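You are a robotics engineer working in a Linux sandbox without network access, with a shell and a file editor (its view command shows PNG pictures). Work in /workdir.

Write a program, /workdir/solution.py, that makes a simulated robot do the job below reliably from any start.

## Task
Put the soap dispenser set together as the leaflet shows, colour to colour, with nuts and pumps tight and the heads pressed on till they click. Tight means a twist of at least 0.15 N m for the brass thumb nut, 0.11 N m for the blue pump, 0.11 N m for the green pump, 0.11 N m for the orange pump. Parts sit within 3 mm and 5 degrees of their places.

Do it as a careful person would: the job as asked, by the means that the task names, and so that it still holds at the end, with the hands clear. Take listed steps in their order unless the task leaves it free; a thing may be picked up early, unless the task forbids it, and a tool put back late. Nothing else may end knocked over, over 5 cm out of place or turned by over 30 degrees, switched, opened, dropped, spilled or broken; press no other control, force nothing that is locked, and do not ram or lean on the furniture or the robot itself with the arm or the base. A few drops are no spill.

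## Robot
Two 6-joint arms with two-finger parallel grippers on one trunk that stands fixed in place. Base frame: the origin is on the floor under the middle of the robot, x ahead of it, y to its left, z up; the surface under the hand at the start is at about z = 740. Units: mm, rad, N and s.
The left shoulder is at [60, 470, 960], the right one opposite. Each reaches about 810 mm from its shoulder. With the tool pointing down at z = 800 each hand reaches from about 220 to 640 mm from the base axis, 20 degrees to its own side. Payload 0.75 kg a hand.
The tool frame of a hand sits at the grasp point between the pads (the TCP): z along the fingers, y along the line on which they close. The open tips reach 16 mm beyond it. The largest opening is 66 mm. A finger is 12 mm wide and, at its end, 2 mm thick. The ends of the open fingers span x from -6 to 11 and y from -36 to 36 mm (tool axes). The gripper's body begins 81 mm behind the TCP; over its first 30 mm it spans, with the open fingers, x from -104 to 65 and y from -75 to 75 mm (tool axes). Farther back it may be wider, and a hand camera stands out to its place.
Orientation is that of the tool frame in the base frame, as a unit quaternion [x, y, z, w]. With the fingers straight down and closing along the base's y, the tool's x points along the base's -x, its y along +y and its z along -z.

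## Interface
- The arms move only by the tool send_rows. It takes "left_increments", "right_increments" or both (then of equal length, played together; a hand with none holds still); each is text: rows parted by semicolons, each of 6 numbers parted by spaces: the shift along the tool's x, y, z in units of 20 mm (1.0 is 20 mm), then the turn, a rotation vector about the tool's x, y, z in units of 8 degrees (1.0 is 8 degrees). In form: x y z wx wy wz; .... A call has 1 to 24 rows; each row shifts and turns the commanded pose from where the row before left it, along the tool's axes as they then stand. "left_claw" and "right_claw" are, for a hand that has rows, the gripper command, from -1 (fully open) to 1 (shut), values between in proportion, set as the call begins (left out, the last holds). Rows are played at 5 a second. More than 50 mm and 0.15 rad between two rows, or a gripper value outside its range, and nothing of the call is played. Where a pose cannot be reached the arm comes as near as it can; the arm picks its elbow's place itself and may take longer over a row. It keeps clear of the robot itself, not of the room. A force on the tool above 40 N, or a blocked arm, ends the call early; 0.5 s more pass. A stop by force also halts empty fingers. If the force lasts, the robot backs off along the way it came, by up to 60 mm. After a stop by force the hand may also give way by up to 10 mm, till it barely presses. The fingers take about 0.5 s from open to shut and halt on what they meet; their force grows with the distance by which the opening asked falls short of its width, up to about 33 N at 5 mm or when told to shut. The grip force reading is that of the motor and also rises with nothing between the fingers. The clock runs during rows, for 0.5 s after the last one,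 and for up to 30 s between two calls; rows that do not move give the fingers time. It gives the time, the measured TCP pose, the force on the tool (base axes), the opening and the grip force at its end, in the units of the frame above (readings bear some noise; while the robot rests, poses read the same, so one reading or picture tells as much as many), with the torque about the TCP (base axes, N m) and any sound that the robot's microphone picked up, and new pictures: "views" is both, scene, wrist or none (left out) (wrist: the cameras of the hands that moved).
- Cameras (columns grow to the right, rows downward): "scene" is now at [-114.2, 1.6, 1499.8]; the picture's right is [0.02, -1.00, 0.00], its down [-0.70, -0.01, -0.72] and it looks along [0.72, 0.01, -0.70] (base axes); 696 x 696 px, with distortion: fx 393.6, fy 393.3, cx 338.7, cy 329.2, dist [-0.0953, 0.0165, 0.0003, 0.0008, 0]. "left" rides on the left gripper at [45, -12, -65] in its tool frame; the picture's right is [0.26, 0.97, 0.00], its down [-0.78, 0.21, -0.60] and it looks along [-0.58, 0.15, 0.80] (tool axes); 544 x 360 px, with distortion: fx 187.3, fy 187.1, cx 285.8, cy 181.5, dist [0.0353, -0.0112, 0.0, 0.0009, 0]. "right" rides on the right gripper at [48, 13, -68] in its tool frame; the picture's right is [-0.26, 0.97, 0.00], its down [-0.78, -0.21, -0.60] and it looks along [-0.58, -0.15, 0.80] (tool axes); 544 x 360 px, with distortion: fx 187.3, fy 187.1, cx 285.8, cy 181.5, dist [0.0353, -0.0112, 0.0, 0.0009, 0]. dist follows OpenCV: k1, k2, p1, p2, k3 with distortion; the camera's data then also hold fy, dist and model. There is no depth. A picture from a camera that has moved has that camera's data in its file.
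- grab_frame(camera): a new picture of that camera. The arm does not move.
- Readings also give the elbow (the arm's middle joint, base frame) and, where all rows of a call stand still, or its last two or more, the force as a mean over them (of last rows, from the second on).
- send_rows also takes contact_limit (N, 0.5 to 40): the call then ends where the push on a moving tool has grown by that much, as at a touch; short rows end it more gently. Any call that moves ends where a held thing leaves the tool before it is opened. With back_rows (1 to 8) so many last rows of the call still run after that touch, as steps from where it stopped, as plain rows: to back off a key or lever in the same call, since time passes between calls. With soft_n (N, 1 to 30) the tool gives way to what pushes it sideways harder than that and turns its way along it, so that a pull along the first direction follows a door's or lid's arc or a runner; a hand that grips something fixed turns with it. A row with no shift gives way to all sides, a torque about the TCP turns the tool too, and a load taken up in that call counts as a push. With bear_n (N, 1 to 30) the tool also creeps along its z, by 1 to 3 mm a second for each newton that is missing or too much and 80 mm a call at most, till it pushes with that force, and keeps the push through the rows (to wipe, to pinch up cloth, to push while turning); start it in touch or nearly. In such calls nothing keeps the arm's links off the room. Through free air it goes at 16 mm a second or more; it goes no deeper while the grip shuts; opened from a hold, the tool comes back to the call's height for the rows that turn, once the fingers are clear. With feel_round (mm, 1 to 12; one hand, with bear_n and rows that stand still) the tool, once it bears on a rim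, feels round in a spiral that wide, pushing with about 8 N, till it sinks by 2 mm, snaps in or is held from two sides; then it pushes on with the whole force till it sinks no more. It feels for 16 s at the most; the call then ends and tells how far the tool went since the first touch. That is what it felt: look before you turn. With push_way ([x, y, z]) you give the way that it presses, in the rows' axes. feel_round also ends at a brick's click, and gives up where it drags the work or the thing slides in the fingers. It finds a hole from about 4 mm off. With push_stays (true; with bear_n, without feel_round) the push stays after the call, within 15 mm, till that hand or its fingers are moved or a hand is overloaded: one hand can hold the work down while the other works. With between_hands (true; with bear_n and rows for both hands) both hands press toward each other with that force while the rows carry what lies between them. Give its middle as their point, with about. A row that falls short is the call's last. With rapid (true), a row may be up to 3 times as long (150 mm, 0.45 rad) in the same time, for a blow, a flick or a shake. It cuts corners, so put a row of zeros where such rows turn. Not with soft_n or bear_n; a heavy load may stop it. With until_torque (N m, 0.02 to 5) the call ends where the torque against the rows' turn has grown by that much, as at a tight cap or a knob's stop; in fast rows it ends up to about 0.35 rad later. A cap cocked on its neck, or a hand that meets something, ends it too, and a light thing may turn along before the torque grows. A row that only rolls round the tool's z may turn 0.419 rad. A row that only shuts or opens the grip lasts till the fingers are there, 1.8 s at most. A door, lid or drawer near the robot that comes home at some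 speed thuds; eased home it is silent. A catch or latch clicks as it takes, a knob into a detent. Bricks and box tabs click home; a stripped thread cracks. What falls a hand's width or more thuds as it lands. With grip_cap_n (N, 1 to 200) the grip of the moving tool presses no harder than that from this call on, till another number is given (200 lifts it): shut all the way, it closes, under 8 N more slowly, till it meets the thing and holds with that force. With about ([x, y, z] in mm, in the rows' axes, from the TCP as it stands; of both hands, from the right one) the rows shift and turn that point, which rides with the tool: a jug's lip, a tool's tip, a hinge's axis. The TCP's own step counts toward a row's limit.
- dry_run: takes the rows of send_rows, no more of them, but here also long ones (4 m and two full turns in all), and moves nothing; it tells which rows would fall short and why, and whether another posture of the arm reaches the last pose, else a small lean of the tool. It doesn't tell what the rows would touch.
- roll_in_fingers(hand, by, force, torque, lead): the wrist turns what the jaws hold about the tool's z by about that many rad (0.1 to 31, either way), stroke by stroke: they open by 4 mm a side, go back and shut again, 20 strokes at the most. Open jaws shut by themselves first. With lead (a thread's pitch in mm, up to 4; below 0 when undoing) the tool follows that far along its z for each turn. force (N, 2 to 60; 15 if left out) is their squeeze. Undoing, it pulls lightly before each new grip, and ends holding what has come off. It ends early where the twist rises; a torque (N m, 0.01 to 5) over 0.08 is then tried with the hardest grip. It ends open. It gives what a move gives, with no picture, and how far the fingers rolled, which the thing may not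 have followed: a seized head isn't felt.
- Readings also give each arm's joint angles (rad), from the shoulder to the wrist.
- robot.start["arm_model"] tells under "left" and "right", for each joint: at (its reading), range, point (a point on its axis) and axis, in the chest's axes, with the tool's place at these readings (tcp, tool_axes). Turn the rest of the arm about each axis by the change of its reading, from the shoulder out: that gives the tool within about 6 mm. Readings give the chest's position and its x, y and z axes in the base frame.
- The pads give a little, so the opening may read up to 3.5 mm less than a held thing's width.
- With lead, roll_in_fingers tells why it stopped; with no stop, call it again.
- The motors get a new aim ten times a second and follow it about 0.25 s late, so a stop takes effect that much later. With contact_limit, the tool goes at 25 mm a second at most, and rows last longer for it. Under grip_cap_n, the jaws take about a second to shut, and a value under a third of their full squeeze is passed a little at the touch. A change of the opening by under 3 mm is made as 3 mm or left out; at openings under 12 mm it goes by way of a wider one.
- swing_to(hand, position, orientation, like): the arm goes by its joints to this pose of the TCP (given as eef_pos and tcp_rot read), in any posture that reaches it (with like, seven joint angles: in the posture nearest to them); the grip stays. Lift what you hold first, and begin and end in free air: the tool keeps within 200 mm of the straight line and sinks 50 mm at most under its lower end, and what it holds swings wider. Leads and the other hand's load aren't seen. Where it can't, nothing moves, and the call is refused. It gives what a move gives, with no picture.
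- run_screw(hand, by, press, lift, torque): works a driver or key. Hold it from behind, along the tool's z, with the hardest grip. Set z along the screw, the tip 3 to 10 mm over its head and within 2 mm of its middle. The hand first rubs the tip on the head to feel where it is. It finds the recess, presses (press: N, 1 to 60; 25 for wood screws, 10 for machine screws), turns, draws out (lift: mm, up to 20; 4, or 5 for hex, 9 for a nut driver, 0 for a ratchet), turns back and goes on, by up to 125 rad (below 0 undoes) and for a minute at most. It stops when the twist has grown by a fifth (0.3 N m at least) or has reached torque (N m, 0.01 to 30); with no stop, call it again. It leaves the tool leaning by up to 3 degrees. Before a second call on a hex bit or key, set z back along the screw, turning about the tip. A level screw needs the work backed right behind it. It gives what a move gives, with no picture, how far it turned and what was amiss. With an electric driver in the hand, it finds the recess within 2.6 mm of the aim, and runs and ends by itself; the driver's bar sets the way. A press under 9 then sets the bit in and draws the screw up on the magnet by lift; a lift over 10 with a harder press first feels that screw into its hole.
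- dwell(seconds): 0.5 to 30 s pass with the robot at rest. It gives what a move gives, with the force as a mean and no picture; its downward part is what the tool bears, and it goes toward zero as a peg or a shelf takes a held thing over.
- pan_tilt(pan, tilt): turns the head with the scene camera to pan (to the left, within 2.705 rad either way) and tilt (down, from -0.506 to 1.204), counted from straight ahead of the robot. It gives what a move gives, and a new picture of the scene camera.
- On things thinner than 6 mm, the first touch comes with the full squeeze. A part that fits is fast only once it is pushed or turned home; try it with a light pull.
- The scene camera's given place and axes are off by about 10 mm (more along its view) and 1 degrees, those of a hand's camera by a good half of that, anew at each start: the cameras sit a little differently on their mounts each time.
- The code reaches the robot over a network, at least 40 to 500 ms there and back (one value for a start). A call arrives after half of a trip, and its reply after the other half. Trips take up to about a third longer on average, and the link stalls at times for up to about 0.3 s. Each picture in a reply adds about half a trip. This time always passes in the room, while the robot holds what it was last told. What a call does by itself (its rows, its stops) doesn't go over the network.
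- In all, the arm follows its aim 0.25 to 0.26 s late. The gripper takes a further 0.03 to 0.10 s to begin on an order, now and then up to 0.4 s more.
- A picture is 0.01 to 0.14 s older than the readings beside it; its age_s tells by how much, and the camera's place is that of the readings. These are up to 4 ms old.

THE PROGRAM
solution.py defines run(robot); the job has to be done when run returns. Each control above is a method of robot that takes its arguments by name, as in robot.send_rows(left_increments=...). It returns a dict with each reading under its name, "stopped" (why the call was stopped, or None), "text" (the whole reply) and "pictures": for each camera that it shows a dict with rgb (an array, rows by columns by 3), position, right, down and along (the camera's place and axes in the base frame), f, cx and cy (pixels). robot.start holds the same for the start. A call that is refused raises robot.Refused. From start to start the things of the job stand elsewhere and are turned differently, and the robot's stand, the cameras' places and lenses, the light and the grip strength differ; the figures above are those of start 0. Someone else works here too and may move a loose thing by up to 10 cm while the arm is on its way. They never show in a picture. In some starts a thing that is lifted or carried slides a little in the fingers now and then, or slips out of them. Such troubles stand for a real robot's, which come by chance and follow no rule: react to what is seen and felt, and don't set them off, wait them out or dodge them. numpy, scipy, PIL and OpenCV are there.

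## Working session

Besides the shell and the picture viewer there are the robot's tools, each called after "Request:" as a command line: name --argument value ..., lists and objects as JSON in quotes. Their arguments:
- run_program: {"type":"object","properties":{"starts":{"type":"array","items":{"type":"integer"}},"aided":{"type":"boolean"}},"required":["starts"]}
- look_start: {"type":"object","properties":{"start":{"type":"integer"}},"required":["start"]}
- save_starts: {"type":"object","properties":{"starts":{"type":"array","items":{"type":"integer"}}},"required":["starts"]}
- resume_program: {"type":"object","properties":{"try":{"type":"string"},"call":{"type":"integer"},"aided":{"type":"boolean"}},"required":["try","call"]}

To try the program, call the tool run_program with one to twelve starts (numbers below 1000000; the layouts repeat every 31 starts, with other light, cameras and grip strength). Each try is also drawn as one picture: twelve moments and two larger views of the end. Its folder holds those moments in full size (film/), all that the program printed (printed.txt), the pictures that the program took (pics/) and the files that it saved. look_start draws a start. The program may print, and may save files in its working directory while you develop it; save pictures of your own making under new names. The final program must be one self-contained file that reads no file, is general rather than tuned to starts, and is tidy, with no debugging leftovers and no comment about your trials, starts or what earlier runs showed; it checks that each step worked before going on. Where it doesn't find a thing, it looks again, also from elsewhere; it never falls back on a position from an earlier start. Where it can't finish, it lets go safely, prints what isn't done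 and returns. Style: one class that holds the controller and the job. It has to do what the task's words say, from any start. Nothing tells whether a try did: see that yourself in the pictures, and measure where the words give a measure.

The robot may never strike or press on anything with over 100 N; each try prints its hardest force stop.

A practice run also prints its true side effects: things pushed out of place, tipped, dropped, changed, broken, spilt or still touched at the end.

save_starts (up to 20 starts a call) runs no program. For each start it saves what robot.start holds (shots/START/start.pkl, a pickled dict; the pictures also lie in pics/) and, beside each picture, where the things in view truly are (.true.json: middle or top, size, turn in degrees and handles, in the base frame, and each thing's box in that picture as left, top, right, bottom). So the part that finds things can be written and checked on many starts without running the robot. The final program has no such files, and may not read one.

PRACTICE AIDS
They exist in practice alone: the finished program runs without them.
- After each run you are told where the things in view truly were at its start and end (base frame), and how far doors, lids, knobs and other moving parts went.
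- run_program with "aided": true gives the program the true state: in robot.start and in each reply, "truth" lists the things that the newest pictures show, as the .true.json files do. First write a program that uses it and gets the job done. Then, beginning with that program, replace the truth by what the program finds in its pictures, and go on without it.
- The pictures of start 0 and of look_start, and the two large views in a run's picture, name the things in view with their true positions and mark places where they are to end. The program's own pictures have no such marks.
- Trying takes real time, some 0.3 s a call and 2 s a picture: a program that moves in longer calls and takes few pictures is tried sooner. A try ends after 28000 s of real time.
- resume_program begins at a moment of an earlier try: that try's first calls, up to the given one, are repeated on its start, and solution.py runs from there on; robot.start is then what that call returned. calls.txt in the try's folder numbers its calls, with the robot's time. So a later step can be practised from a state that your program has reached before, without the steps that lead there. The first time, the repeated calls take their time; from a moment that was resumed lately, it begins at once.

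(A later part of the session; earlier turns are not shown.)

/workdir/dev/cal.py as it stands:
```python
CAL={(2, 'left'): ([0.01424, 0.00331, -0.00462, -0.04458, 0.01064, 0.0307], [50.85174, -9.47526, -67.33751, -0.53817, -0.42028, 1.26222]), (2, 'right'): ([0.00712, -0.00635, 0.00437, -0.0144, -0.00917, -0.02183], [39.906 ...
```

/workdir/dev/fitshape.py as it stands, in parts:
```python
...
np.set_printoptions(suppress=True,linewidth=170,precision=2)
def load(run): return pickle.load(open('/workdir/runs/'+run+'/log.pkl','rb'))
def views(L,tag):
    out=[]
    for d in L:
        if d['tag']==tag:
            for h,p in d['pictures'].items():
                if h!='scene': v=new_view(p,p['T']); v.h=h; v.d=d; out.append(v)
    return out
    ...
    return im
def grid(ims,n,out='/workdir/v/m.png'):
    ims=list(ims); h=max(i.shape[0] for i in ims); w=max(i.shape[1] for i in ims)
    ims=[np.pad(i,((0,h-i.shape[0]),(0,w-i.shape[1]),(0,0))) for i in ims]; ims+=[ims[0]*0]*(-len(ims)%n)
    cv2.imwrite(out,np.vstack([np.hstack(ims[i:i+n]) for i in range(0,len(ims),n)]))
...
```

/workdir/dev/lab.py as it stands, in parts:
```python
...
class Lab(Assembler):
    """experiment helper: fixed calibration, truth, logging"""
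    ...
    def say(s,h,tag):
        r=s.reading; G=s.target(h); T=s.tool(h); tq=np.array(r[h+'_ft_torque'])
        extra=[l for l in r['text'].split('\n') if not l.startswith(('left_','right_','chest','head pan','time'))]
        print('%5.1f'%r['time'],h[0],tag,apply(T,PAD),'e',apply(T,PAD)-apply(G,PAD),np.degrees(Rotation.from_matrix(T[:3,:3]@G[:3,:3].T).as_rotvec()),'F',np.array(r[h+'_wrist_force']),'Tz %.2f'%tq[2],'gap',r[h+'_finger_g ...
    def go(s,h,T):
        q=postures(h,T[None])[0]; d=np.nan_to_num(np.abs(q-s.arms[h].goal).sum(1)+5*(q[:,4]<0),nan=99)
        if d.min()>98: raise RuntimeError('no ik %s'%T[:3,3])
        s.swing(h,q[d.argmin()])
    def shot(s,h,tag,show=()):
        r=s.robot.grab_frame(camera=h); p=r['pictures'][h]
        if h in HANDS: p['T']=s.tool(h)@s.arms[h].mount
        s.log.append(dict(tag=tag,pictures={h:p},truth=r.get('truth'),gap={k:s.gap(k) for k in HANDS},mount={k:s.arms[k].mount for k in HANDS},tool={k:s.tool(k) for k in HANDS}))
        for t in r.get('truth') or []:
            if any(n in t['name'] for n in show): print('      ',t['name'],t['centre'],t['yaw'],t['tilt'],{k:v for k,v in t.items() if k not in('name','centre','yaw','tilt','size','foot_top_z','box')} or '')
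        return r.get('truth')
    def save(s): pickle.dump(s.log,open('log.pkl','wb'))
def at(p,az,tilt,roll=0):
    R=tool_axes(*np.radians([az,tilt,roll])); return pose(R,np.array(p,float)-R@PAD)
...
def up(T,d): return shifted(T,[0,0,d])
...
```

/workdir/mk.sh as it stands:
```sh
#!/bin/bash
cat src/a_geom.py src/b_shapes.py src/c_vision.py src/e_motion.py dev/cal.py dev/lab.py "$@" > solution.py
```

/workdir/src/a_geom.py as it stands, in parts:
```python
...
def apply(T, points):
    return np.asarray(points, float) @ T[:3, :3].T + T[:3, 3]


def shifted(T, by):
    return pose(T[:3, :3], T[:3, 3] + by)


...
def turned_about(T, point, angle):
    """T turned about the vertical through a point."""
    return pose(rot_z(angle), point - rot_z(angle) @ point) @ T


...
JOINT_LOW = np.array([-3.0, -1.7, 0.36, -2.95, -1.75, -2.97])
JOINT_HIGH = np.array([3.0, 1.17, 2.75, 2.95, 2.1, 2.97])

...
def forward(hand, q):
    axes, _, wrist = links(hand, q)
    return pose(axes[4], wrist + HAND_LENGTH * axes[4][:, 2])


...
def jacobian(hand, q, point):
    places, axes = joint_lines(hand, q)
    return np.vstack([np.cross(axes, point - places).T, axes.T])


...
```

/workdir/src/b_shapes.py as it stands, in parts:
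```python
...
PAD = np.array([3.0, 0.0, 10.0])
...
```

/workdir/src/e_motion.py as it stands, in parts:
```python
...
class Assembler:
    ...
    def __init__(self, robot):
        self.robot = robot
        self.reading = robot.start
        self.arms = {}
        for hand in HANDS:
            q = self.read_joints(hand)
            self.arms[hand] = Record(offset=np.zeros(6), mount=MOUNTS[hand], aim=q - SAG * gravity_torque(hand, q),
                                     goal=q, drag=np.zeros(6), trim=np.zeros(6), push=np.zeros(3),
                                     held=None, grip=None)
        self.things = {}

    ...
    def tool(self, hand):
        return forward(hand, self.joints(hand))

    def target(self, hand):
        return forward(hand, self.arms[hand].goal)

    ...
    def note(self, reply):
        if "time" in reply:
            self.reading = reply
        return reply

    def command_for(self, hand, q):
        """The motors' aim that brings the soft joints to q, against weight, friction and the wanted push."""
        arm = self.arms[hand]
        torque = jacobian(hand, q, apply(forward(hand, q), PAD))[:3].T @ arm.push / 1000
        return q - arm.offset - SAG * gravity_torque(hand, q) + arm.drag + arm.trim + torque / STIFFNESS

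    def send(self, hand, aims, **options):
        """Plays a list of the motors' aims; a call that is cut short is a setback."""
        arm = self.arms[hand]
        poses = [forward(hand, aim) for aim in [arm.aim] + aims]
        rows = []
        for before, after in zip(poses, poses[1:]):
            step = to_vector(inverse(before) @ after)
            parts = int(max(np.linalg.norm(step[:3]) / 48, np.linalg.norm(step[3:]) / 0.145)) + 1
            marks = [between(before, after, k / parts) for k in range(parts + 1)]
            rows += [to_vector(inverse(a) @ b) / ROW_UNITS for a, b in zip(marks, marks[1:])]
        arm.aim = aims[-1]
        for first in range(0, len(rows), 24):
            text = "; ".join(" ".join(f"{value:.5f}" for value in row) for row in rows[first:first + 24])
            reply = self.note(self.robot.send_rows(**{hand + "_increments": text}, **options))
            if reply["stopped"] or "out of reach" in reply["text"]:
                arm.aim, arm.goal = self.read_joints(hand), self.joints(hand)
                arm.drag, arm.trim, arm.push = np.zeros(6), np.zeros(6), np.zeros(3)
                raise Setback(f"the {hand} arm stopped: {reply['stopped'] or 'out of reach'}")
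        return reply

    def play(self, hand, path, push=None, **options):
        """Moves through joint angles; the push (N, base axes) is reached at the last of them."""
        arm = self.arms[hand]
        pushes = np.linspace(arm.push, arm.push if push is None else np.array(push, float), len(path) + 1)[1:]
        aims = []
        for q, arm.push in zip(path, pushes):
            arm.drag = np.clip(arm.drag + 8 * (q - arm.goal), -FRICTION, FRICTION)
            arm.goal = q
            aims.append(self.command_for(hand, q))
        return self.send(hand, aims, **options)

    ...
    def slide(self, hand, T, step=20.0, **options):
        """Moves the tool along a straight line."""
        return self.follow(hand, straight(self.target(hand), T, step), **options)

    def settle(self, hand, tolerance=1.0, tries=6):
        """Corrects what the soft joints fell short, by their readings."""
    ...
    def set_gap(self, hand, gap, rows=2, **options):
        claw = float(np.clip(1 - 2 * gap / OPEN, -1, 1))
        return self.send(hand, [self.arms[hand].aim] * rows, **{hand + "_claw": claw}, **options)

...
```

```bash
cd /workdir && sed -i "s/'chest','head pan','time'))/'chest','head pan','time','left joints','right joints'))/" dev/lab.py && grep -v "orange disp\|stand" runs/011_start2/printed.txt | sed 's/left joints allow.*//' | head -48
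```

```text
  6.5 l at [395.5 350.9 848.6] e [-0.5 -0.1 -0.4] [-0.   0.2  0.2] F [ 1.3 -0.1  3.2] Tz 0.05 gap 45.0 0.1  
  6.5 l settled [395.5 350.9 848.6] e [-0.5 -0.1 -0.4] [-0.   0.2  0.2] F [ 1.3 -0.1  3.2] Tz 0.05 gap 45.0 0.1  
  8.2 l shut [395.  351.1 847.5] e [-1.   0.1 -1.5] [0.  0.4 0.2] F [-4.4  1.2  4.5] Tz 0.01 gap 20.4 33.3  
 10.4 l lifted [396.3 351.2 978.7] e [ 0.3  0.2 -0.3] [0.1 0.3 0.4] F [ 1.4 -0.1 -5.7] Tz -0.03 gap 20.5 32.9  
       blue dispenser bottle [398.0, 351.0, 932.0] 3.0 0 
       green dispenser bottle [271.0, 261.0, 800.0] -144.0 0 
 17.1 l over [466.6 134.8 884.8] e [-1.4 -0.2 -0.2] [-0.1  0.2 -0.1] F [ 0.5 -1.2  4.5] Tz -0.01 gap 20.5 33.0  
 18.1 l settled [468.1 135.5 884.9] e [ 0.1  0.5 -0.1] [ 0.3  0.1 -0.2] F [-10.3   8.3  -1.3] Tz 0.02 gap 20.5 33.0  
       blue dispenser bottle [471.0, 133.0, 838.0] -90.0 0 
       green dispenser bottle [271.0, 261.0, 800.0] -144.0 0 
 20.1 l down [467.6 135.8 875. ] e [-0.4  0.8 -2. ] [ 0.1 -0.1 -0.2] F [ 3.3 -1.3  2.2] Tz 0.05 gap 20.5 33.2  
 21.5 l down [467.4 136.1 871.3] e [-0.6  1.1  1.3] [ 0.1 -0.1  0. ] F [-0.8  0.3  4. ] Tz 0.00 gap 20.5 33.5  
 23.0 l down [467.9 135.7 863.5] e [-0.1  0.7  0.5] [ 0.2 -0.   0. ] F [-1.2  0.9  2.9] Tz -0.04 gap 20.5 32.7  
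 24.4 l down [468.1 135.8 857.6] e [0.1 0.8 1.6] [ 0.1 -0.1  0. ] F [ 0.4 -1.5  6.9] Tz -0.01 gap 20.5 32.9  
       blue dispenser bottle [469.0, 134.0, 810.0] -90.0 1 
       green dispenser bottle [271.0, 261.0, 800.0] -144.0 0 
 27.4 l open [468.2 135.8 857.7] e [0.2 0.8 1.7] [ 0.1 -0.1  0. ] F [-1.2  2.   0.4] Tz 0.01 gap 45.5 0.0  
       blue dispenser bottle [468.0, 134.0, 810.0] -90.0 0 
       green dispenser bottle [271.0, 261.0, 800.0] -144.0 0 
 35.4 l at [269.4 261.3 848.6] e [-1.6  0.3 -0.4] [ 0.1  0.5 -0.3] F [ 1.6 -0.3  4.1] Tz -0.17 gap 45.5 0.1  
 36.5 l settled [270.4 261.2 849.4] e [-0.6  0.2  0.4] [0.  0.1 0.2] F [ 4.7 -2.3 -3.9] Tz -0.01 gap 45.5 0.1  
 38.1 l shut [270.8 260.6 850.2] e [-0.2 -0.4  1.2] [-0.3 -0.2  0.1] F [ 6.2 -2.6 -0.1] Tz -0.11 gap 20.9 33.0  
 40.4 l lifted [271.  260.8 978. ] e [ 0.  -0.2 -1. ] [-0.1 -0.6  0.3] F [ 0.3 -0.2 -5.9] Tz 0.11 gap 20.9 33.2  
       blue dispenser bottle [468.0, 134.0, 810.0] -90.0 0 
       green dispenser bottle [272.0, 261.0, 928.0] -144.0 1 
 46.6 l over [466.9  48.3 887. ] e [-1.1 -1.7  2. ] [-0.  -0.2 -0.4] F [ 1.  -0.3  4.3] Tz -0.10 gap 20.9 33.0  
 50.9 l settled [468.1  49.5 885.5] e [ 0.1 -0.5  0.5] [-0.1 -0.1  0.1] F [ 0.3 -0.6  0.8] Tz -0.03 gap 20.9 33.1  
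       blue dispenser bottle [468.0, 134.0, 810.0] -90.0 0 
       green dispenser bottle [468.0, 49.0, 836.0] -91.0 1 
 52.9 l down [467.7  49.4 877.9] e [-0.3 -0.6  0.9] [-0.4 -0.2 -0.2] F [ 1.5 -1.4  3.5] Tz -0.11 gap 20.9 33.0  
 54.4 l down [469.1  50.9 870.6] e [1.1 0.9 0.6] [-0.2 -0.2 -0.2] F [ 0.5 -0.7  3.7] Tz -0.05 gap 20.9 33.5  
 55.9 l down [469.4  50.4 863.4] e [1.4 0.4 0.4] [-0.2 -0.2 -0.3] F [ 0.5 -0.4  3.6] Tz -0.10 gap 20.9 33.1  
 57.3 l down [469.4  49.9 859.8] e [ 1.4 -0.1  3.8] [-0.4 -0.5 -0.6] F [ 0.1 -0.1  6.1] Tz -0.14 gap 20.9 32.9  
       blue dispenser bottle [468.0, 134.0, 810.0] -90.0 0 
       green dispenser bottle [469.0, 49.0, 810.0] -91.0 1 
 60.3 l open [469.7  49.9 859.9] e [ 1.7 -0.1  3.9] [-0.3 -0.7 -0.7] F [-2.2  1.1 -0.5] Tz 0.03 gap 44.9 0.0  
       blue dispenser bottle [468.0, 134.0, 810.0] -90.0 0 
       green dispenser bottle [468.0, 49.0, 810.0] -91.0 0 
Traceback (most recent call last):
  File "solution.py", line 764, in run
    bottle(x,L,(270,388),152,(468,-35),30,-60)
    ~~~~~~^^^^^^^^^^^^^^^^^^^^^^^^^^^^^^^^^^^^
  File "solution.py", line 750, in bottle
    G=at([p[0],p[1],740+109],az,tilt); x.go(h,up(G,80)); x.set_gap(h,45); x.slide(h,G); x.say(h,'at'); x.settle(h); x.say(h,'settled')
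```

```bash
cd /workdir && tail -8 runs/011_start2/calls.txt | cut -c1-150; cat > dev/e9.py <<'E'
def run(robot):
    x=Lab(robot,2); h=L
    try:
        p=(270,388); tilt=24; azp=-51; az=azp+(152-90)-0
        G=at([p[0],p[1],740+109],az,tilt); x.go(h,up(G,80)); x.set_gap(h,45); x.slide(h,G); x.settle(h); x.set_gap(h,0,3)
        x.slide(h,up(G,170))
        W=at([468,-35,770+109+6],azp,tilt); x.slide(h,up(W,125)); x.slide(h,W); x.settle(h,.7); x.shot(h,'over',['orange disp'])
        x.slide(h,up(W,-29),3); x.say(h,'down'); x.set_gap(h,45,3); x.slide(h,up(W,60)); x.shot(h,'left',['bottle','stand'])
        # bar
        G=at([313,50,760],-90,10); x.go(h,up(G,150)); x.set_gap(h,60); x.slide(h,up(G,30)); x.shot(h,'bar0',['bar']); x.slide(h,G); x.settle(h); x.say(h,'at bar'); x.set_gap(h,0,3); x.say(h,'shut')
        x.slide(h,up(G,30),8); x.say(h,'lift'); x.shot(h,'bar1',['bar']); x.slide(h,up(G,130)); x.say(h,'lift'); x.shot(h,'bar1',['bar'])
        W=at([468,50,740+130+4+6],-90,10); x.slide(h,up(W,8)); x.slide(h,W,4); x.settle(h,.7); x.say(h,'over'); x.shot(h,'bar2',['bar','bottle','stand'])
        for k in range(1,8):
            x.slide(h,up(W,-4.5*k),2); x.say(h,'down'); x.shot(h,'bar3',['neck bar'])
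        x.set_gap(h,60,3); x.slide(h,up(W,60)); x.shot(h,'bar4',['bar','bottle','stand'])
    finally: x.save()
E
./mk.sh dev/e9.py
```

```text
36 55.9 s send_rows
37 57.3 s send_rows
38 57.6 s grab_frame
39 60.3 s send_rows
40 62.2 s send_rows
41 62.6 s grab_frame
42 65.4 s swing_to
43 66.7 s send_rows
```

Request:
resume_program --try "011_start2" --call 41 --aided true

```text
start 2: the program crashed; ended at 79 s after 11 calls; force stops 0; side effects: ds orange is still touched; picture: runs/012_start2/film.png
truly, at the start (base frame, mm): neck bar middle [313.0, 50.0, 759.0], turned -90.0 degrees; blue dispenser bottle middle [396.0, 351.0, 800.0], turned 3.0 degrees; green dispenser bottle middle [271.0, 261.0, 800.0], turned -144.0 degrees; orange dispenser bottle middle [270.0, 388.0, 800.0], turned 152.0 degrees; brass thumb nut middle [453.0, 451.0, 748.0], turned -121.0 degrees; brass thumb nut middle [612.0, 96.0, 748.0], turned 17.0 degrees; blue pump middle [545.0, -73.0, 754.0], turned -104.0 degrees; blue pump head middle [264.0, -304.0, 751.0], turned -155.0 degrees; green pump middle [229.0, -151.0, 746.0], turned 72.0 degrees; green pump head middle [408.0, -236.0, 751.0], turned 3.0 degrees; orange pump middle [378.0, -113.0, 755.0], turned -130.0 degrees; orange pump head middle [386.0, 111.0, 751.0], turned -102.0 degrees; pump holder middle [488.0, -270.0, 794.0], turned -90.0 degrees; peg board middle [348.0, -260.0, 752.0], turned -90.0 degrees; dispenser stand middle [468.0, 50.0, 803.0], turned -90.0 degrees; bar rest middle [313.0, 50.0, 748.0], turned -90.0 degrees
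truly, at the end (base frame, mm): neck bar middle [313.0, 50.0, 759.0], turned -90.0 degrees; blue dispenser bottle middle [468.0, 134.0, 810.0], turned -90.0 degrees; green dispenser bottle middle [468.0, 49.0, 810.0], turned -91.0 degrees; orange dispenser bottle middle [272.0, 385.0, 972.0], turned 152.0 degrees; brass thumb nut middle [453.0, 451.0, 748.0], turned -121.0 degrees; brass thumb nut middle [612.0, 96.0, 748.0], turned 17.0 degrees; blue pump middle [545.0, -73.0, 754.0], turned -104.0 degrees; blue pump head middle [264.0, -304.0, 751.0], turned -155.0 degrees; green pump middle [229.0, -151.0, 746.0], turned 72.0 degrees; green pump head middle [408.0, -236.0, 751.0], turned 3.0 degrees; orange pump middle [378.0, -113.0, 755.0], turned -130.0 degrees; orange pump head middle [386.0, 111.0, 751.0], turned -102.0 degrees; peg board middle [348.0, -260.0, 752.0], turned -90.0 degrees; pump holder middle [488.0, -270.0, 794.0], turned -90.0 degrees; bar rest middle [313.0, 50.0, 748.0], turned -90.0 degrees
Traceback (most recent call last):
  File "solution.py", line 753, in run
    W=at([468,-35,770+109+6],azp,tilt); x.slide(h,up(W,125)); x.slide(h,W); x.settle(h,.7); x.shot(h,'over',['orange disp'])
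                                        ~~~~~~~^^^^^^^^^^^^^
  File "solution.py", line 672, in slide
    return self.follow(hand, straight(self.target(hand), T, step), **options)
           ~~~~~~~~~~~^^^^^^^^^^^^^^^^^^^^^^^^^^^^^^^^^^^^^^^^^^^^^^^^^^^^^^^
  File "solution.py", line 667, in follow
    raise Setback(f"the {hand} arm can't follow its way")
<run_path>.Setback: the left arm can't follow its way
```

```bash
cd /workdir && sed -i 's/x.slide(h,up(W,125)); x.slide(h,W); x.settle(h,.7); x.shot(h,.over.,/x.go(h,up(W,100)); x.slide(h,W); x.settle(h,.7); x.shot(h,"over",/; s/tilt=24; azp=-51/tilt=27; azp=-51/' dev/e9.py && sed -i 's/JOINT_HIGH = np.array(\[3.0, 1.17, 2.75/JOINT_HIGH = np.array([3.0, 1.17, 2.9/' src/a_geom.py && ./mk.sh dev/e9.py
```

```text
(no output)
```

Request:
resume_program --try "011_start2" --call 41 --aided true

```text
start 2: the program ran to its end; ended at 138 s after 56 calls; force stops 0; side effects: none; picture: runs/013_start2/film.png
truly, at the start (base frame, mm): neck bar middle [313.0, 50.0, 759.0], turned -90.0 degrees; blue dispenser bottle middle [396.0, 351.0, 800.0], turned 3.0 degrees; green dispenser bottle middle [271.0, 261.0, 800.0], turned -144.0 degrees; orange dispenser bottle middle [270.0, 388.0, 800.0], turned 152.0 degrees; brass thumb nut middle [453.0, 451.0, 748.0], turned -121.0 degrees; brass thumb nut middle [612.0, 96.0, 748.0], turned 17.0 degrees; blue pump middle [545.0, -73.0, 754.0], turned -104.0 degrees; blue pump head middle [264.0, -304.0, 751.0], turned -155.0 degrees; green pump middle [229.0, -151.0, 746.0], turned 72.0 degrees; green pump head middle [408.0, -236.0, 751.0], turned 3.0 degrees; orange pump middle [378.0, -113.0, 755.0], turned -130.0 degrees; orange pump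 head middle [386.0, 111.0, 751.0], turned -102.0 degrees; pump holder middle [488.0, -270.0, 794.0], turned -90.0 degrees; peg board middle [348.0, -260.0, 752.0], turned -90.0 degrees; dispenser stand middle [468.0, 50.0, 803.0], turned -90.0 degrees; bar rest middle [313.0, 50.0, 748.0], turned -90.0 degrees
truly, at the end (base frame, mm): neck bar middle [471.0, 49.0, 860.0], turned -90.0 degrees; blue dispenser bottle middle [468.0, 134.0, 810.0], turned -90.0 degrees; green dispenser bottle middle [468.0, 49.0, 810.0], turned -91.0 degrees; orange dispenser bottle middle [469.0, -35.0, 810.0], turned 90.0 degrees; brass thumb nut middle [453.0, 451.0, 748.0], turned -121.0 degrees; brass thumb nut middle [612.0, 96.0, 748.0], turned 17.0 degrees; blue pump middle [545.0, -73.0, 754.0], turned -104.0 degrees; blue pump head middle [264.0, -304.0, 751.0], turned -155.0 degrees; green pump middle [229.0, -151.0, 746.0], turned 72.0 degrees; green pump head middle [408.0, -236.0, 751.0], turned 3.0 degrees; orange pump middle [378.0, -113.0, 755.0], turned -130.0 degrees; orange pump head middle [386.0, 111.0, 751.0], turned -102.0 degrees; dispenser stand middle [468.0, 50.0, 803.0], turned -90.0 degrees; bar rest middle [314.0, 50.0, 748.0], turned -90.0 degrees; leaflet middle [757.0, 50.0, 873.0], turned -90.0 degrees; peg board middle [348.0, -260.0, 752.0], turned -90.0 degrees
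48.0] -90.0 0 
103.4 l at bar [313.   50.  759.6] e [ 0.   0.  -0.4] [ 0. -0. -0.] F [-1.3  3.5 -1.4] Tz 0.05 gap 59.6 0.1 
105.0 l shut [313.   48.9 760.8] e [ 0.  -1.1  0.8] [-0.1 -0.   0. ] F [-2.3  2.3  1.2] Tz -0.04 gap 41.4 32.6 
106.7 l lift [312.3  51.6 784.4] e [-0.7  1.6 -5.6] [0.6 0.2 0.2] F [ 1.4 -0.2 -8.2] Tz 0.08 gap 41.4 32.6 
       neck bar [313.0, 52.0, 784.0] -90.0 1 
       bar rest [314.0, 50.0, 748.0] -90.0 0 
109.1 l lift [312.2  50.7 884.2] e [-0.8  0.7 -5.8] [0.5 0.1 0.1] F [ 0.9 -1.4 -6.5] Tz 0.01 gap 41.4 33.1 
       neck bar [313.0, 52.0, 883.0] -90.0 1 
       bar rest [314.0, 50.0, 748.0] -90.0 0 
119.0 l over [468.1  50.1 879.8] e [ 0.1  0.1 -0.2] [ 0.  -0.   0.2] F [-5.   5.6 -5.3] Tz 0.07 gap 41.4 33.0 
       neck bar [470.0, 51.0, 879.0] -90.0 0 
       blue dispenser bottle [468.0, 134.0, 810.0] -90.0 0 
       green dispenser bottle [468.0, 49.0, 810.0] -91.0 0 
       orange dispenser bottle [469.0, -35.0, 810.0] 90.0 0 
       dispenser stand [468.0, 50.0, 803.0] -90.0 0 
       bar rest [314.0, 50.0, 748.0] -90.0 0 
121.0 l down [468.1  50.2 875.8] e [0.1 0.2 0.3] [-0.  -0.1  0.3] F [-1.9  0.5  1. ] Tz -0.01 gap 41.4 32.8 
       neck bar [469.0, 51.0, 875.0] -90.0 0 
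123.0 l down [468.6  49.7 873. ] e [ 0.6 -0.3  2. ] [-0.2 -0.1  0.4] F [ 1.6 -2.5  1.6] Tz -0.05 gap 41.4 32.8 
       neck bar [470.0, 50.0, 872.0] -90.0 0 
124.9 l down [468.8  49.2 868.4] e [ 0.8 -0.8  1.9] [-0.2 -0.1  0.3] F [ 3.5 -3.1  2.5] Tz 0.00 gap 41.4 32.7 
       neck bar [470.0, 50.0, 867.0] -90.0 1 
126.8 l down [468.3  49.1 864.8] e [ 0.3 -0.9  2.8] [-0.3 -0.1  0.4] F [-0.3 -0.3  2.7] Tz -0.03 gap 41.4 33.1 
       neck bar [470.0, 50.0, 863.0] -90.0 2 
128.8 l down [469.   48.7 861.8] e [ 1.  -1.3  4.3] [-0.4 -0.2  0.3] F [-1.4  1.7  3.6] Tz -0.04 gap 41.4 33.3 
       neck bar [470.0, 49.0, 860.0] -90.0 3 
130.8 l down [469.   48.5 861. ] e [ 1.  -1.5  8. ] [-0.4 -0.3  0.3] F [ 1.4 -0.3  9.5] Tz -0.04 gap 41.4 32.8 
       neck bar [470.0, 49.0, 860.0] -90.0 4 
132.8 l down [469.5  48.1 860.9] e [ 1.5 -1.9 12.4] [-0.7 -0.4  0.4] F [ 3.4 -2.2 15.6] Tz 0.00 gap 41.4 32.8 
       neck bar [470.0, 49.0, 860.0] -90.0 4 
       neck bar [471.0, 49.0, 860.0] -90.0 5 
       blue dispenser bottle [468.0, 134.0, 810.0] -90.0 0 
       green dispenser bottle [468.0, 49.0, 810.0] -91.0 0 
       orange dispenser bottle [469.0, -35.0, 810.0] 90.0 0 
       dispenser stand [468.0, 50.0, 803.0] -90.0 0 
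       bar rest [314.0, 50.0, 748.0] -90.0 0
```

```bash
cd /workdir/dev && cat > sh.py <<'E'
import sys,pickle,cv2,numpy as np
# sh.py run tag[:idx,idx] ... -> v/m.png (raw pictures, 2 per row)
L=pickle.load(open('/workdir/runs/'+sys.argv[1]+'/log.pkl','rb')); ims=[]
for a in sys.argv[2:]:
    tag,_,idx=a.partition(':'); P=[p['rgb'] for d in L if d['tag']==tag for p in d['pictures'].values()]
    for i in ([int(k) for k in idx.split(',')] if idx else range(len(P))):
        im=(255*(P[i][...,::-1]/255.)**.75).astype('uint8'); im=cv2.resize(im,(544*5//4,360*5//4),interpolation=cv2.INTER_CUBIC); cv2.putText(im,f'{tag}{i}',(5,14),0,.5,(0,0,255)); ims.append(im)
ims+=[ims[0]*0]*(len(ims)%2)
cv2.imwrite('/workdir/v/m.png',np.vstack([np.hstack(ims[i:i+2]) for i in range(0,len(ims),2)]))
E
python3 sh.py 013_start2 over bar0 bar1:0 bar2 bar3:-1 bar4
```

```text
(no output)
```

View /workdir/v/m.png

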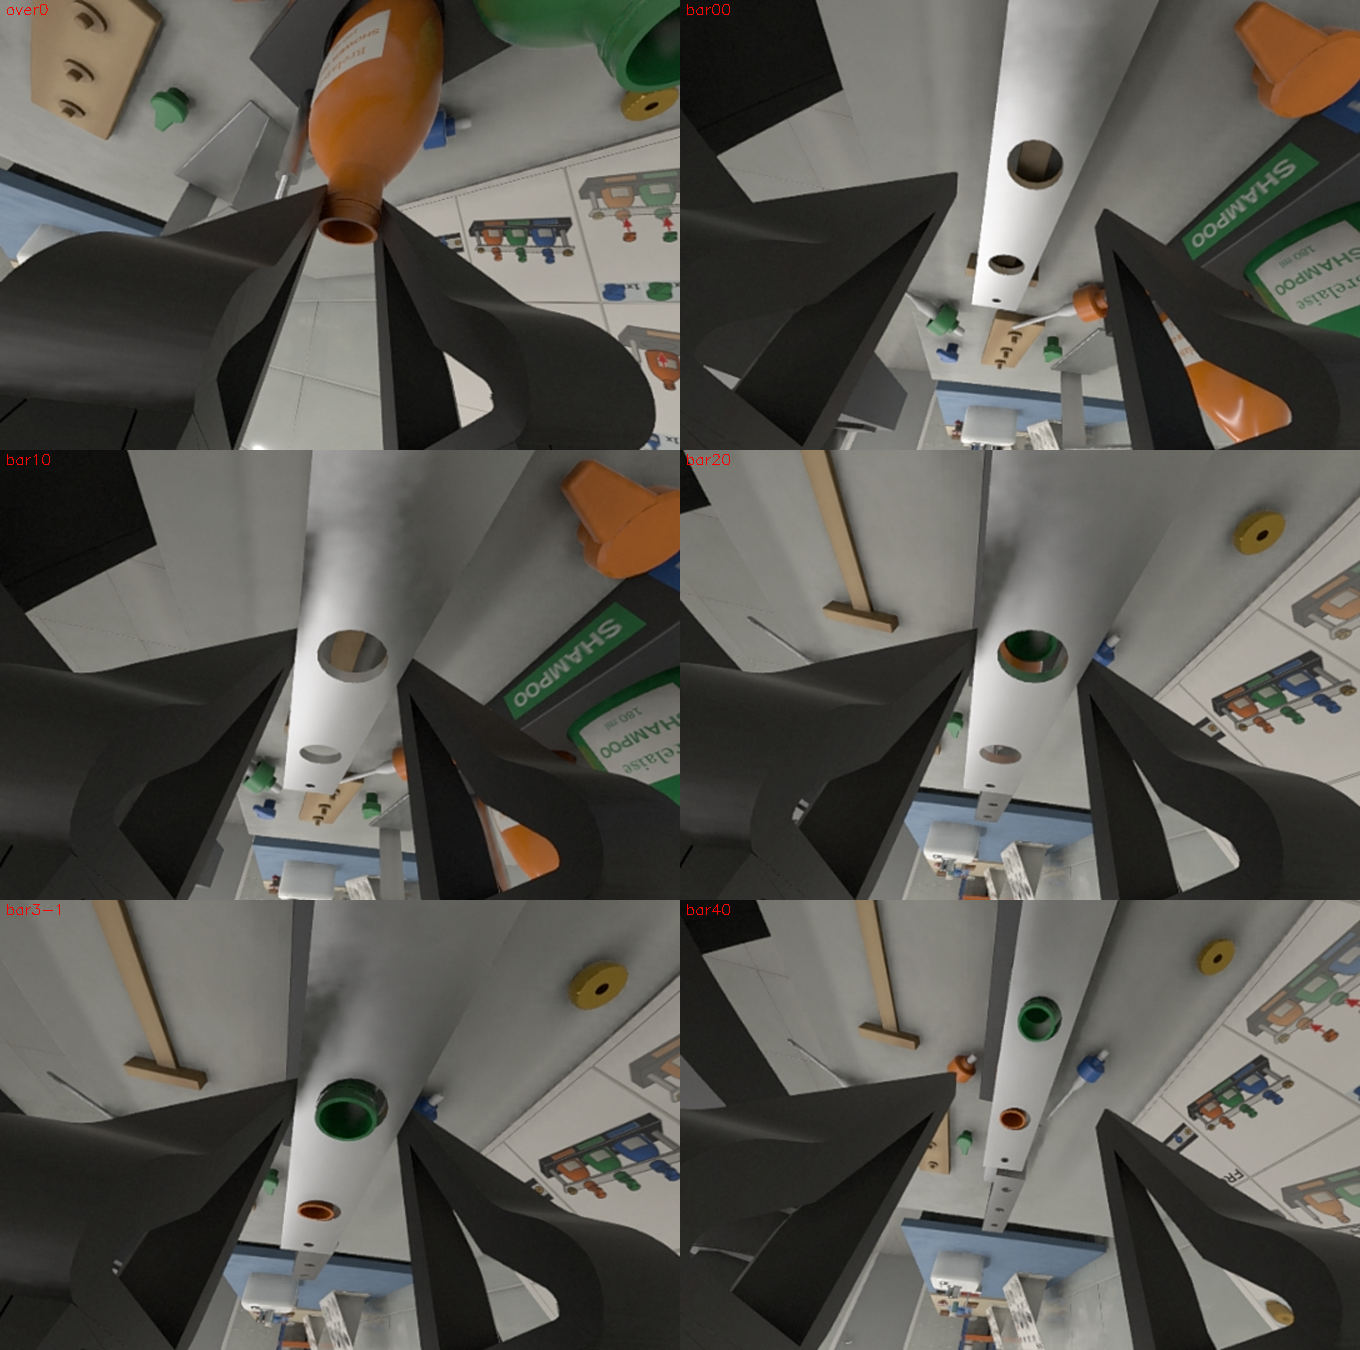

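```bash
cd /workdir && python3 - <<'E'
s=open('src/e_motion.py').read()
s=s.replace("push=np.zeros(3)","push=np.zeros(6)").replace("np.zeros(6), np.zeros(6), np.zeros(3)","np.zeros(6), np.zeros(6), np.zeros(6)")
s=s.replace("torque = jacobian(hand, q, apply(forward(hand, q), PAD))[:3].T @ arm.push / 1000","torque = jacobian(hand, q, apply(forward(hand, q), PAD)).T @ (arm.push * [0.001, 0.001, 0.001, 1, 1, 1])")
s=s.replace('''the push (N, base axes) is reached at the last of them."""
        arm = self.arms[hand]
        pushes = np.linspace(arm.push, arm.push if push is None else np.array(push, float), len(path) + 1)[1:]
''','''a push (N and N m, base axes) is given for each of them or for the last."""
        arm = self.arms[hand]
        pushes = arm.push if push is None else np.array(push, float)
        if pushes.ndim == 1:
            pushes = np.linspace(arm.push, pushes, len(path) + 1)[1:]
''')
open('src/e_motion.py','w').write(s)
E
grep -n "" runs/013_start2/calls.txt | sed -n '58,100p' | cut -d: -f2 | tr '\n' ';'
cat > dev/e10.py <<'E'
def run(robot):
    x=Lab(robot,2); h=L
    try:
        G=at([313,50,760],-90,10); x.go(h,up(G,150)); x.set_gap(h,60); x.slide(h,up(G,30)); x.slide(h,G); x.settle(h); x.set_gap(h,0,3)
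        x.slide(h,up(G,30),8,push=[0,0,2,0,0,0]); x.say(h,'lift'); x.slide(h,up(G,130)); x.say(h,'lift')
        W=at([468,50,740+130+4+6],-90,10); x.slide(h,up(W,8)); x.slide(h,W,4); x.settle(h,.7); x.say(h,'over'); x.shot(h,'bar2',['neck bar'])
        x.slide(h,up(W,-13),2); x.say(h,'down'); x.slide(h,up(W,-20),2);  x.say(h,'down'); x.shot(h,'bar3',['neck bar'])
        for f,tz in ((1,.1),(1.5,.2),(2,.3),(2.5,.3)):
            a=np.arange(1,25)*np.pi/6
            P=np.c_[f*np.cos(a),f*np.sin(a),0*a+1,0*a,0*a,tz*np.sin(1.5*a)]; P[-1]=[0,0,1,0,0,0]
            x.play(h,[x.arms[h].goal]*24,push=P); x.say(h,'stir'); x.shot(h,'bar3',['neck bar','stand'])
            x.slide(h,up(x.target(h),-3),2); x.say(h,'down')
            if apply(x.tool(h),PAD)[2]<853: break
        x.slide(h,up(W,-30),2,push=np.zeros(6)); x.say(h,'down')
        x.set_gap(h,60,3); x.slide(h,up(W,60)); x.shot(h,'bar4',['neck bar','bottle','stand'])
    finally: x.save()
E
./mk.sh dev/e10.py
```

```text
58 91.4 s send_rows;59 93.3 s send_rows;60 93.7 s grab_frame;61 95.7 s swing_to;62 97.2 s send_rows;63 99.5 s send_rows;64 99.8 s grab_frame;65 101.2 s send_rows;66 102.3 s send_rows;67 103.4 s send_rows;68 105.0 s send_rows;69 106.7 s send_rows;70 107.0 s grab_frame;71 109.1 s send_rows;72 109.4 s grab_frame;73 112.0 s send_rows;74 113.5 s send_rows;75 114.7 s send_rows;76 115.8 s send_rows;77 116.9 s send_rows;78 118.0 s send_rows;79 119.0 s send_rows;80 119.4 s grab_frame;81 121.0 s send_rows;82 121.4 s grab_frame;83 123.0 s send_rows;84 123.3 s grab_frame;85 124.9 s send_rows;86 125.2 s grab_frame;87 126.8 s send_rows;88 127.2 s grab_frame;89 128.8 s send_rows;90 129.2 s grab_frame;91 130.8 s send_rows;92 131.2 s grab_frame;93 132.8 s send_rows;94 133.2 s grab_frame;95 135.8 s send_rows;96 137.8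 s send_rows;97 138.1 s grab_frame;
```

Request:
resume_program --try "013_start2" --call 60 --aided true

```text
start 2: the program ran to its end; ended at 134 s after 24 calls; force stops 0; side effects: none; picture: runs/014_start2/film.png
truly, at the start (base frame, mm): neck bar middle [313.0, 50.0, 759.0], turned -90.0 degrees; blue dispenser bottle middle [396.0, 351.0, 800.0], turned 3.0 degrees; green dispenser bottle middle [271.0, 261.0, 800.0], turned -144.0 degrees; orange dispenser bottle middle [270.0, 388.0, 800.0], turned 152.0 degrees; brass thumb nut middle [453.0, 451.0, 748.0], turned -121.0 degrees; brass thumb nut middle [612.0, 96.0, 748.0], turned 17.0 degrees; blue pump middle [545.0, -73.0, 754.0], turned -104.0 degrees; blue pump head middle [264.0, -304.0, 751.0], turned -155.0 degrees; green pump middle [229.0, -151.0, 746.0], turned 72.0 degrees; green pump head middle [408.0, -236.0, 751.0], turned 3.0 degrees; orange pump middle [378.0, -113.0, 755.0], turned -130.0 degrees; orange pump head middle [386.0, 111.0, 751.0], turned -102.0 degrees; pump holder middle [488.0, -270.0, 794.0], turned -90.0 degrees; peg board middle [348.0, -260.0, 752.0], turned -90.0 degrees; dispenser stand middle [468.0, 50.0, 803.0], turned -90.0 degrees; bar rest middle [313.0, 50.0, 748.0], turned -90.0 degrees
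truly, at the end (base frame, mm): neck bar middle [467.0, 50.0, 850.0], turned -90.0 degrees; blue dispenser bottle middle [468.0, 134.0, 810.0], turned -90.0 degrees; green dispenser bottle middle [468.0, 49.0, 810.0], turned -91.0 degrees; orange dispenser bottle middle [469.0, -35.0, 810.0], turned 90.0 degrees; brass thumb nut middle [453.0, 451.0, 748.0], turned -121.0 degrees; brass thumb nut middle [612.0, 96.0, 748.0], turned 17.0 degrees; blue pump middle [545.0, -73.0, 754.0], turned -104.0 degrees; blue pump head middle [264.0, -304.0, 751.0], turned -155.0 degrees; green pump middle [229.0, -151.0, 746.0], turned 72.0 degrees; green pump head middle [408.0, -236.0, 751.0], turned 3.0 degrees; orange pump middle [378.0, -113.0, 755.0], turned -130.0 degrees; orange pump head middle [386.0, 111.0, 751.0], turned -102.0 degrees; dispenser stand middle [468.0, 50.0, 803.0], turned -90.0 degrees; bar rest middle [315.0, 50.0, 748.0], turned -90.0 degrees; leaflet middle [757.0, 50.0, 873.0], turned -90.0 degrees; peg board middle [348.0, -260.0, 752.0], turned -90.0 degrees
105.1 l lift [313.2  49.1 788.7] e [ 0.2 -0.9 -1.3] [ 0.2 -0.1  0.1] F [ 1.  -1.7 -8.3] Tz 0.02 gap 41.4 32.9 
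106.9 l lift [312.2  49.2 887.9] e [-0.8 -0.8 -2.1] [-0.2 -0.   0.1] F [ 0.9 -1.3 -7. ] Tz 0.04 gap 41.4 33.5 
114.0 l over [468.5  50.1 879.8] e [ 0.5  0.1 -0.2] [ 0.2 -0.1 -0. ] F [-12.6  11.3  -2.2] Tz 0.00 gap 41.4 33.1 
       neck bar [470.0, 51.0, 879.0] -90.0 0 
116.9 l down [468.1  49.1 867. ] e [ 0.1 -0.9  0. ] [ 0.1 -0.1  0.1] F [ 0.6 -0.4  3.8] Tz 0.00 gap 41.4 33.3 
118.5 l down [467.8  49.5 860.7] e [-0.2 -0.5  0.7] [ 0.2 -0.2  0.1] F [ 2.1 -1.   2.4] Tz -0.04 gap 41.4 33.1 
       neck bar [469.0, 50.0, 860.0] -90.0 0 
124.7 l stir [465.7  49.4 851.3] e [-2.3 -0.6 -8.7] [ 0.4  0.4 -0. ] F [ 6.6 -4.8  2.8] Tz 0.11 gap 41.4 32.4 
       neck bar [467.0, 51.0, 851.0] -90.0 0 
       dispenser stand [468.0, 50.0, 803.0] -90.0 0 
126.5 l down [465.7  49.3 851.2] e [-2.3 -0.7 -5.8] [ 0.3  0.4 -0. ] F [ 1.6 -1.   3.2] Tz 0.02 gap 41.4 33.1 
128.1 l down [466.4  48.7 851.1] e [-1.6 -1.3  1.1] [-0.3  0.2  0. ] F [ 7.4 -5.7 11.9] Tz -0.05 gap 41.4 32.6 
       neck bar [467.0, 50.0, 850.0] -90.0 0 
       blue dispenser bottle [468.0, 134.0, 810.0] -90.0 0 
       green dispenser bottle [468.0, 49.0, 810.0] -91.0 0 
       orange dispenser bottle [469.0, -35.0, 810.0] 90.0 0 
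       dispenser stand [468.0, 50.0, 803.0] -90.0 0
```

```bash
cd /workdir && cat runs/014_start2/printed.txt; tail -1 runs/014_start2/calls.txt
```

```text
105.1 l lift [313.2  49.1 788.7] e [ 0.2 -0.9 -1.3] [ 0.2 -0.1  0.1] F [ 1.  -1.7 -8.3] Tz 0.02 gap 41.4 32.9 
106.9 l lift [312.2  49.2 887.9] e [-0.8 -0.8 -2.1] [-0.2 -0.   0.1] F [ 0.9 -1.3 -7. ] Tz 0.04 gap 41.4 33.5 
114.0 l over [468.5  50.1 879.8] e [ 0.5  0.1 -0.2] [ 0.2 -0.1 -0. ] F [-12.6  11.3  -2.2] Tz 0.00 gap 41.4 33.1 
       neck bar [470.0, 51.0, 879.0] -90.0 0 
116.9 l down [468.1  49.1 867. ] e [ 0.1 -0.9  0. ] [ 0.1 -0.1  0.1] F [ 0.6 -0.4  3.8] Tz 0.00 gap 41.4 33.3 
118.5 l down [467.8  49.5 860.7] e [-0.2 -0.5  0.7] [ 0.2 -0.2  0.1] F [ 2.1 -1.   2.4] Tz -0.04 gap 41.4 33.1 
       neck bar [469.0, 50.0, 860.0] -90.0 0 
124.7 l stir [465.7  49.4 851.3] e [-2.3 -0.6 -8.7] [ 0.4  0.4 -0. ] F [ 6.6 -4.8  2.8] Tz 0.11 gap 41.4 32.4 
       neck bar [467.0, 51.0, 851.0] -90.0 0 
       dispenser stand [468.0, 50.0, 803.0] -90.0 0 
126.5 l down [465.7  49.3 851.2] e [-2.3 -0.7 -5.8] [ 0.3  0.4 -0. ] F [ 1.6 -1.   3.2] Tz 0.02 gap 41.4 33.1 
128.1 l down [466.4  48.7 851.1] e [-1.6 -1.3  1.1] [-0.3  0.2  0. ] F [ 7.4 -5.7 11.9] Tz -0.05 gap 41.4 32.6 
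       neck bar [467.0, 50.0, 850.0] -90.0 0 
       blue dispenser bottle [468.0, 134.0, 810.0] -90.0 0 
       green dispenser bottle [468.0, 49.0, 810.0] -91.0 0 
       orange dispenser bottle [469.0, -35.0, 810.0] 90.0 0 
       dispenser stand [468.0, 50.0, 803.0] -90.0 0 
84 133.2 s grab_frame
```

```bash
cd /workdir && cat > dev/e11.py <<'E'
def run(robot):
    x=Lab(robot,2); h=L
    try:
        x.go(h,up(x.tool(h),60))
        G=at([453,451,740+12.5],-35,0); x.go(h,up(G,200)); x.set_gap(h,45); x.slide(h,up(G,30)); x.shot(h,'nut0',['nut']); x.slide(h,G); x.settle(h); x.say(h,'at'); x.set_gap(h,0,3); x.say(h,'shut')
        x.slide(h,up(G,180)); x.say(h,'lift'); x.shot(h,'nut1',['nut'])
        W=at([468,193,865.5+12.5+3],-35,0); x.slide(h,up(W,40)); x.slide(h,W,8); x.settle(h,.7); x.say(h,'over'); t=x.shot(h,'nut2',['nut'])
        c=[np.array(k['centre']) for k in t if 'nut' in k['name'] and k['centre'][2]>800][0]; d=np.r_[(np.array([468,193,0])-c+apply(x.tool(h),PAD)-apply(W,PAD))[:2],0]; print(d)
        for off in (4,3,2,1,0):
            V=shifted(W,d+[off*.57,off*.82,0]); x.slide(h,V,4); x.settle(h,.7); x.slide(h,up(V,-9),1.5); x.say(h,'peck%s'%off); x.shot(h,'nut3',['nut'])
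            if off: x.slide(h,V,4)
        V=up(V,-9); P=apply(V,PAD)
        x.slide(h,V,push=[0,0,-2,0,0,0]); x.say(h,'push')
        for k in range(6):
            V=turned_about(V,P,-np.radians(30)); x.slide(h,V,12); x.say(h,'turn')
        x.shot(h,'nut4',['nut','stand'])
        x.set_gap(h,34); x.shot(h,'nut4',['nut','stand'])
        r=robot.roll_in_fingers(hand=h,by=6.3,force=10,torque=0.2,lead=1.0); x.note(r); x.say(h,'rolled'); x.shot(h,'nut5',['nut','stand'])
        r=robot.roll_in_fingers(hand=h,by=20,force=10,torque=0.2,lead=1.0); x.note(r); x.say(h,'rolled'); x.shot(h,'nut5',['nut','stand'])
    finally: x.save()
E
./mk.sh dev/e11.py
```

```text
(no output)
```

Request:
resume_program --try "014_start2" --call 84 --aided true

```text
start 2: the program crashed; ended at 134 s after 0 calls; force stops 0; side effects: none; picture: runs/015_start2/film.png
truly, at the start (base frame, mm): neck bar middle [313.0, 50.0, 759.0], turned -90.0 degrees; blue dispenser bottle middle [396.0, 351.0, 800.0], turned 3.0 degrees; green dispenser bottle middle [271.0, 261.0, 800.0], turned -144.0 degrees; orange dispenser bottle middle [270.0, 388.0, 800.0], turned 152.0 degrees; brass thumb nut middle [453.0, 451.0, 748.0], turned -121.0 degrees; brass thumb nut middle [612.0, 96.0, 748.0], turned 17.0 degrees; blue pump middle [545.0, -73.0, 754.0], turned -104.0 degrees; blue pump head middle [264.0, -304.0, 751.0], turned -155.0 degrees; green pump middle [229.0, -151.0, 746.0], turned 72.0 degrees; green pump head middle [408.0, -236.0, 751.0], turned 3.0 degrees; orange pump middle [378.0, -113.0, 755.0], turned -130.0 degrees; orange pump head middle [386.0, 111.0, 751.0], turned -102.0 degrees; pump holder middle [488.0, -270.0, 794.0], turned -90.0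 degrees; peg board middle [348.0, -260.0, 752.0], turned -90.0 degrees; dispenser stand middle [468.0, 50.0, 803.0], turned -90.0 degrees; bar rest middle [313.0, 50.0, 748.0], turned -90.0 degrees
truly, at the end (base frame, mm): neck bar middle [467.0, 50.0, 850.0], turned -90.0 degrees; blue dispenser bottle middle [468.0, 134.0, 810.0], turned -90.0 degrees; green dispenser bottle middle [468.0, 49.0, 810.0], turned -91.0 degrees; orange dispenser bottle middle [469.0, -35.0, 810.0], turned 90.0 degrees; brass thumb nut middle [453.0, 451.0, 748.0], turned -121.0 degrees; brass thumb nut middle [612.0, 96.0, 748.0], turned 17.0 degrees; blue pump middle [545.0, -73.0, 754.0], turned -104.0 degrees; blue pump head middle [264.0, -304.0, 751.0], turned -155.0 degrees; green pump middle [229.0, -151.0, 746.0], turned 72.0 degrees; green pump head middle [408.0, -236.0, 751.0], turned 3.0 degrees; orange pump middle [378.0, -113.0, 755.0], turned -130.0 degrees; orange pump head middle [386.0, 111.0, 751.0], turned -102.0 degrees; dispenser stand middle [468.0, 50.0, 803.0], turned -90.0 degrees; bar rest middle [315.0, 50.0, 748.0], turned -90.0 degrees; leaflet middle [757.0, 50.0, 873.0], turned -90.0 degrees; peg board middle [348.0, -260.0, 752.0], turned -90.0 degrees
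Traceback (most recent call last):
  File "solution.py", line 752, in run
    x.go(h,up(x.tool(h),60))
    ~~~~^^^^^^^^^^^^^^^^^^^^
  File "solution.py", line 734, in go
    if d.min()>98: raise RuntimeError('no ik %s'%T[:3,3])
                   ^^^^^^^^^^^^^^^^^^^^^^^^^^^^^^^^^^^^^^
RuntimeError: no ik [ 466.3   49.8 1002.7]
```

```bash
cd /workdir && grep -v "612.0, 96" runs/015_start2/printed.txt | head -24
```

```text
Traceback (most recent call last):
  File "solution.py", line 752, in run
    x.go(h,up(x.tool(h),60))
    ~~~~^^^^^^^^^^^^^^^^^^^^
  File "solution.py", line 734, in go
    if d.min()>98: raise RuntimeError('no ik %s'%T[:3,3])
                   ^^^^^^^^^^^^^^^^^^^^^^^^^^^^^^^^^^^^^^
RuntimeError: no ik [ 466.3   49.8 1002.7]
```

```bash
cd /workdir && sed -i 's/x.go(h,up(x.tool(h),60))/x.go(h,at([430,100,980],-90,20))/' dev/e11.py && ./mk.sh dev/e11.py
```

```text
(no output)
```

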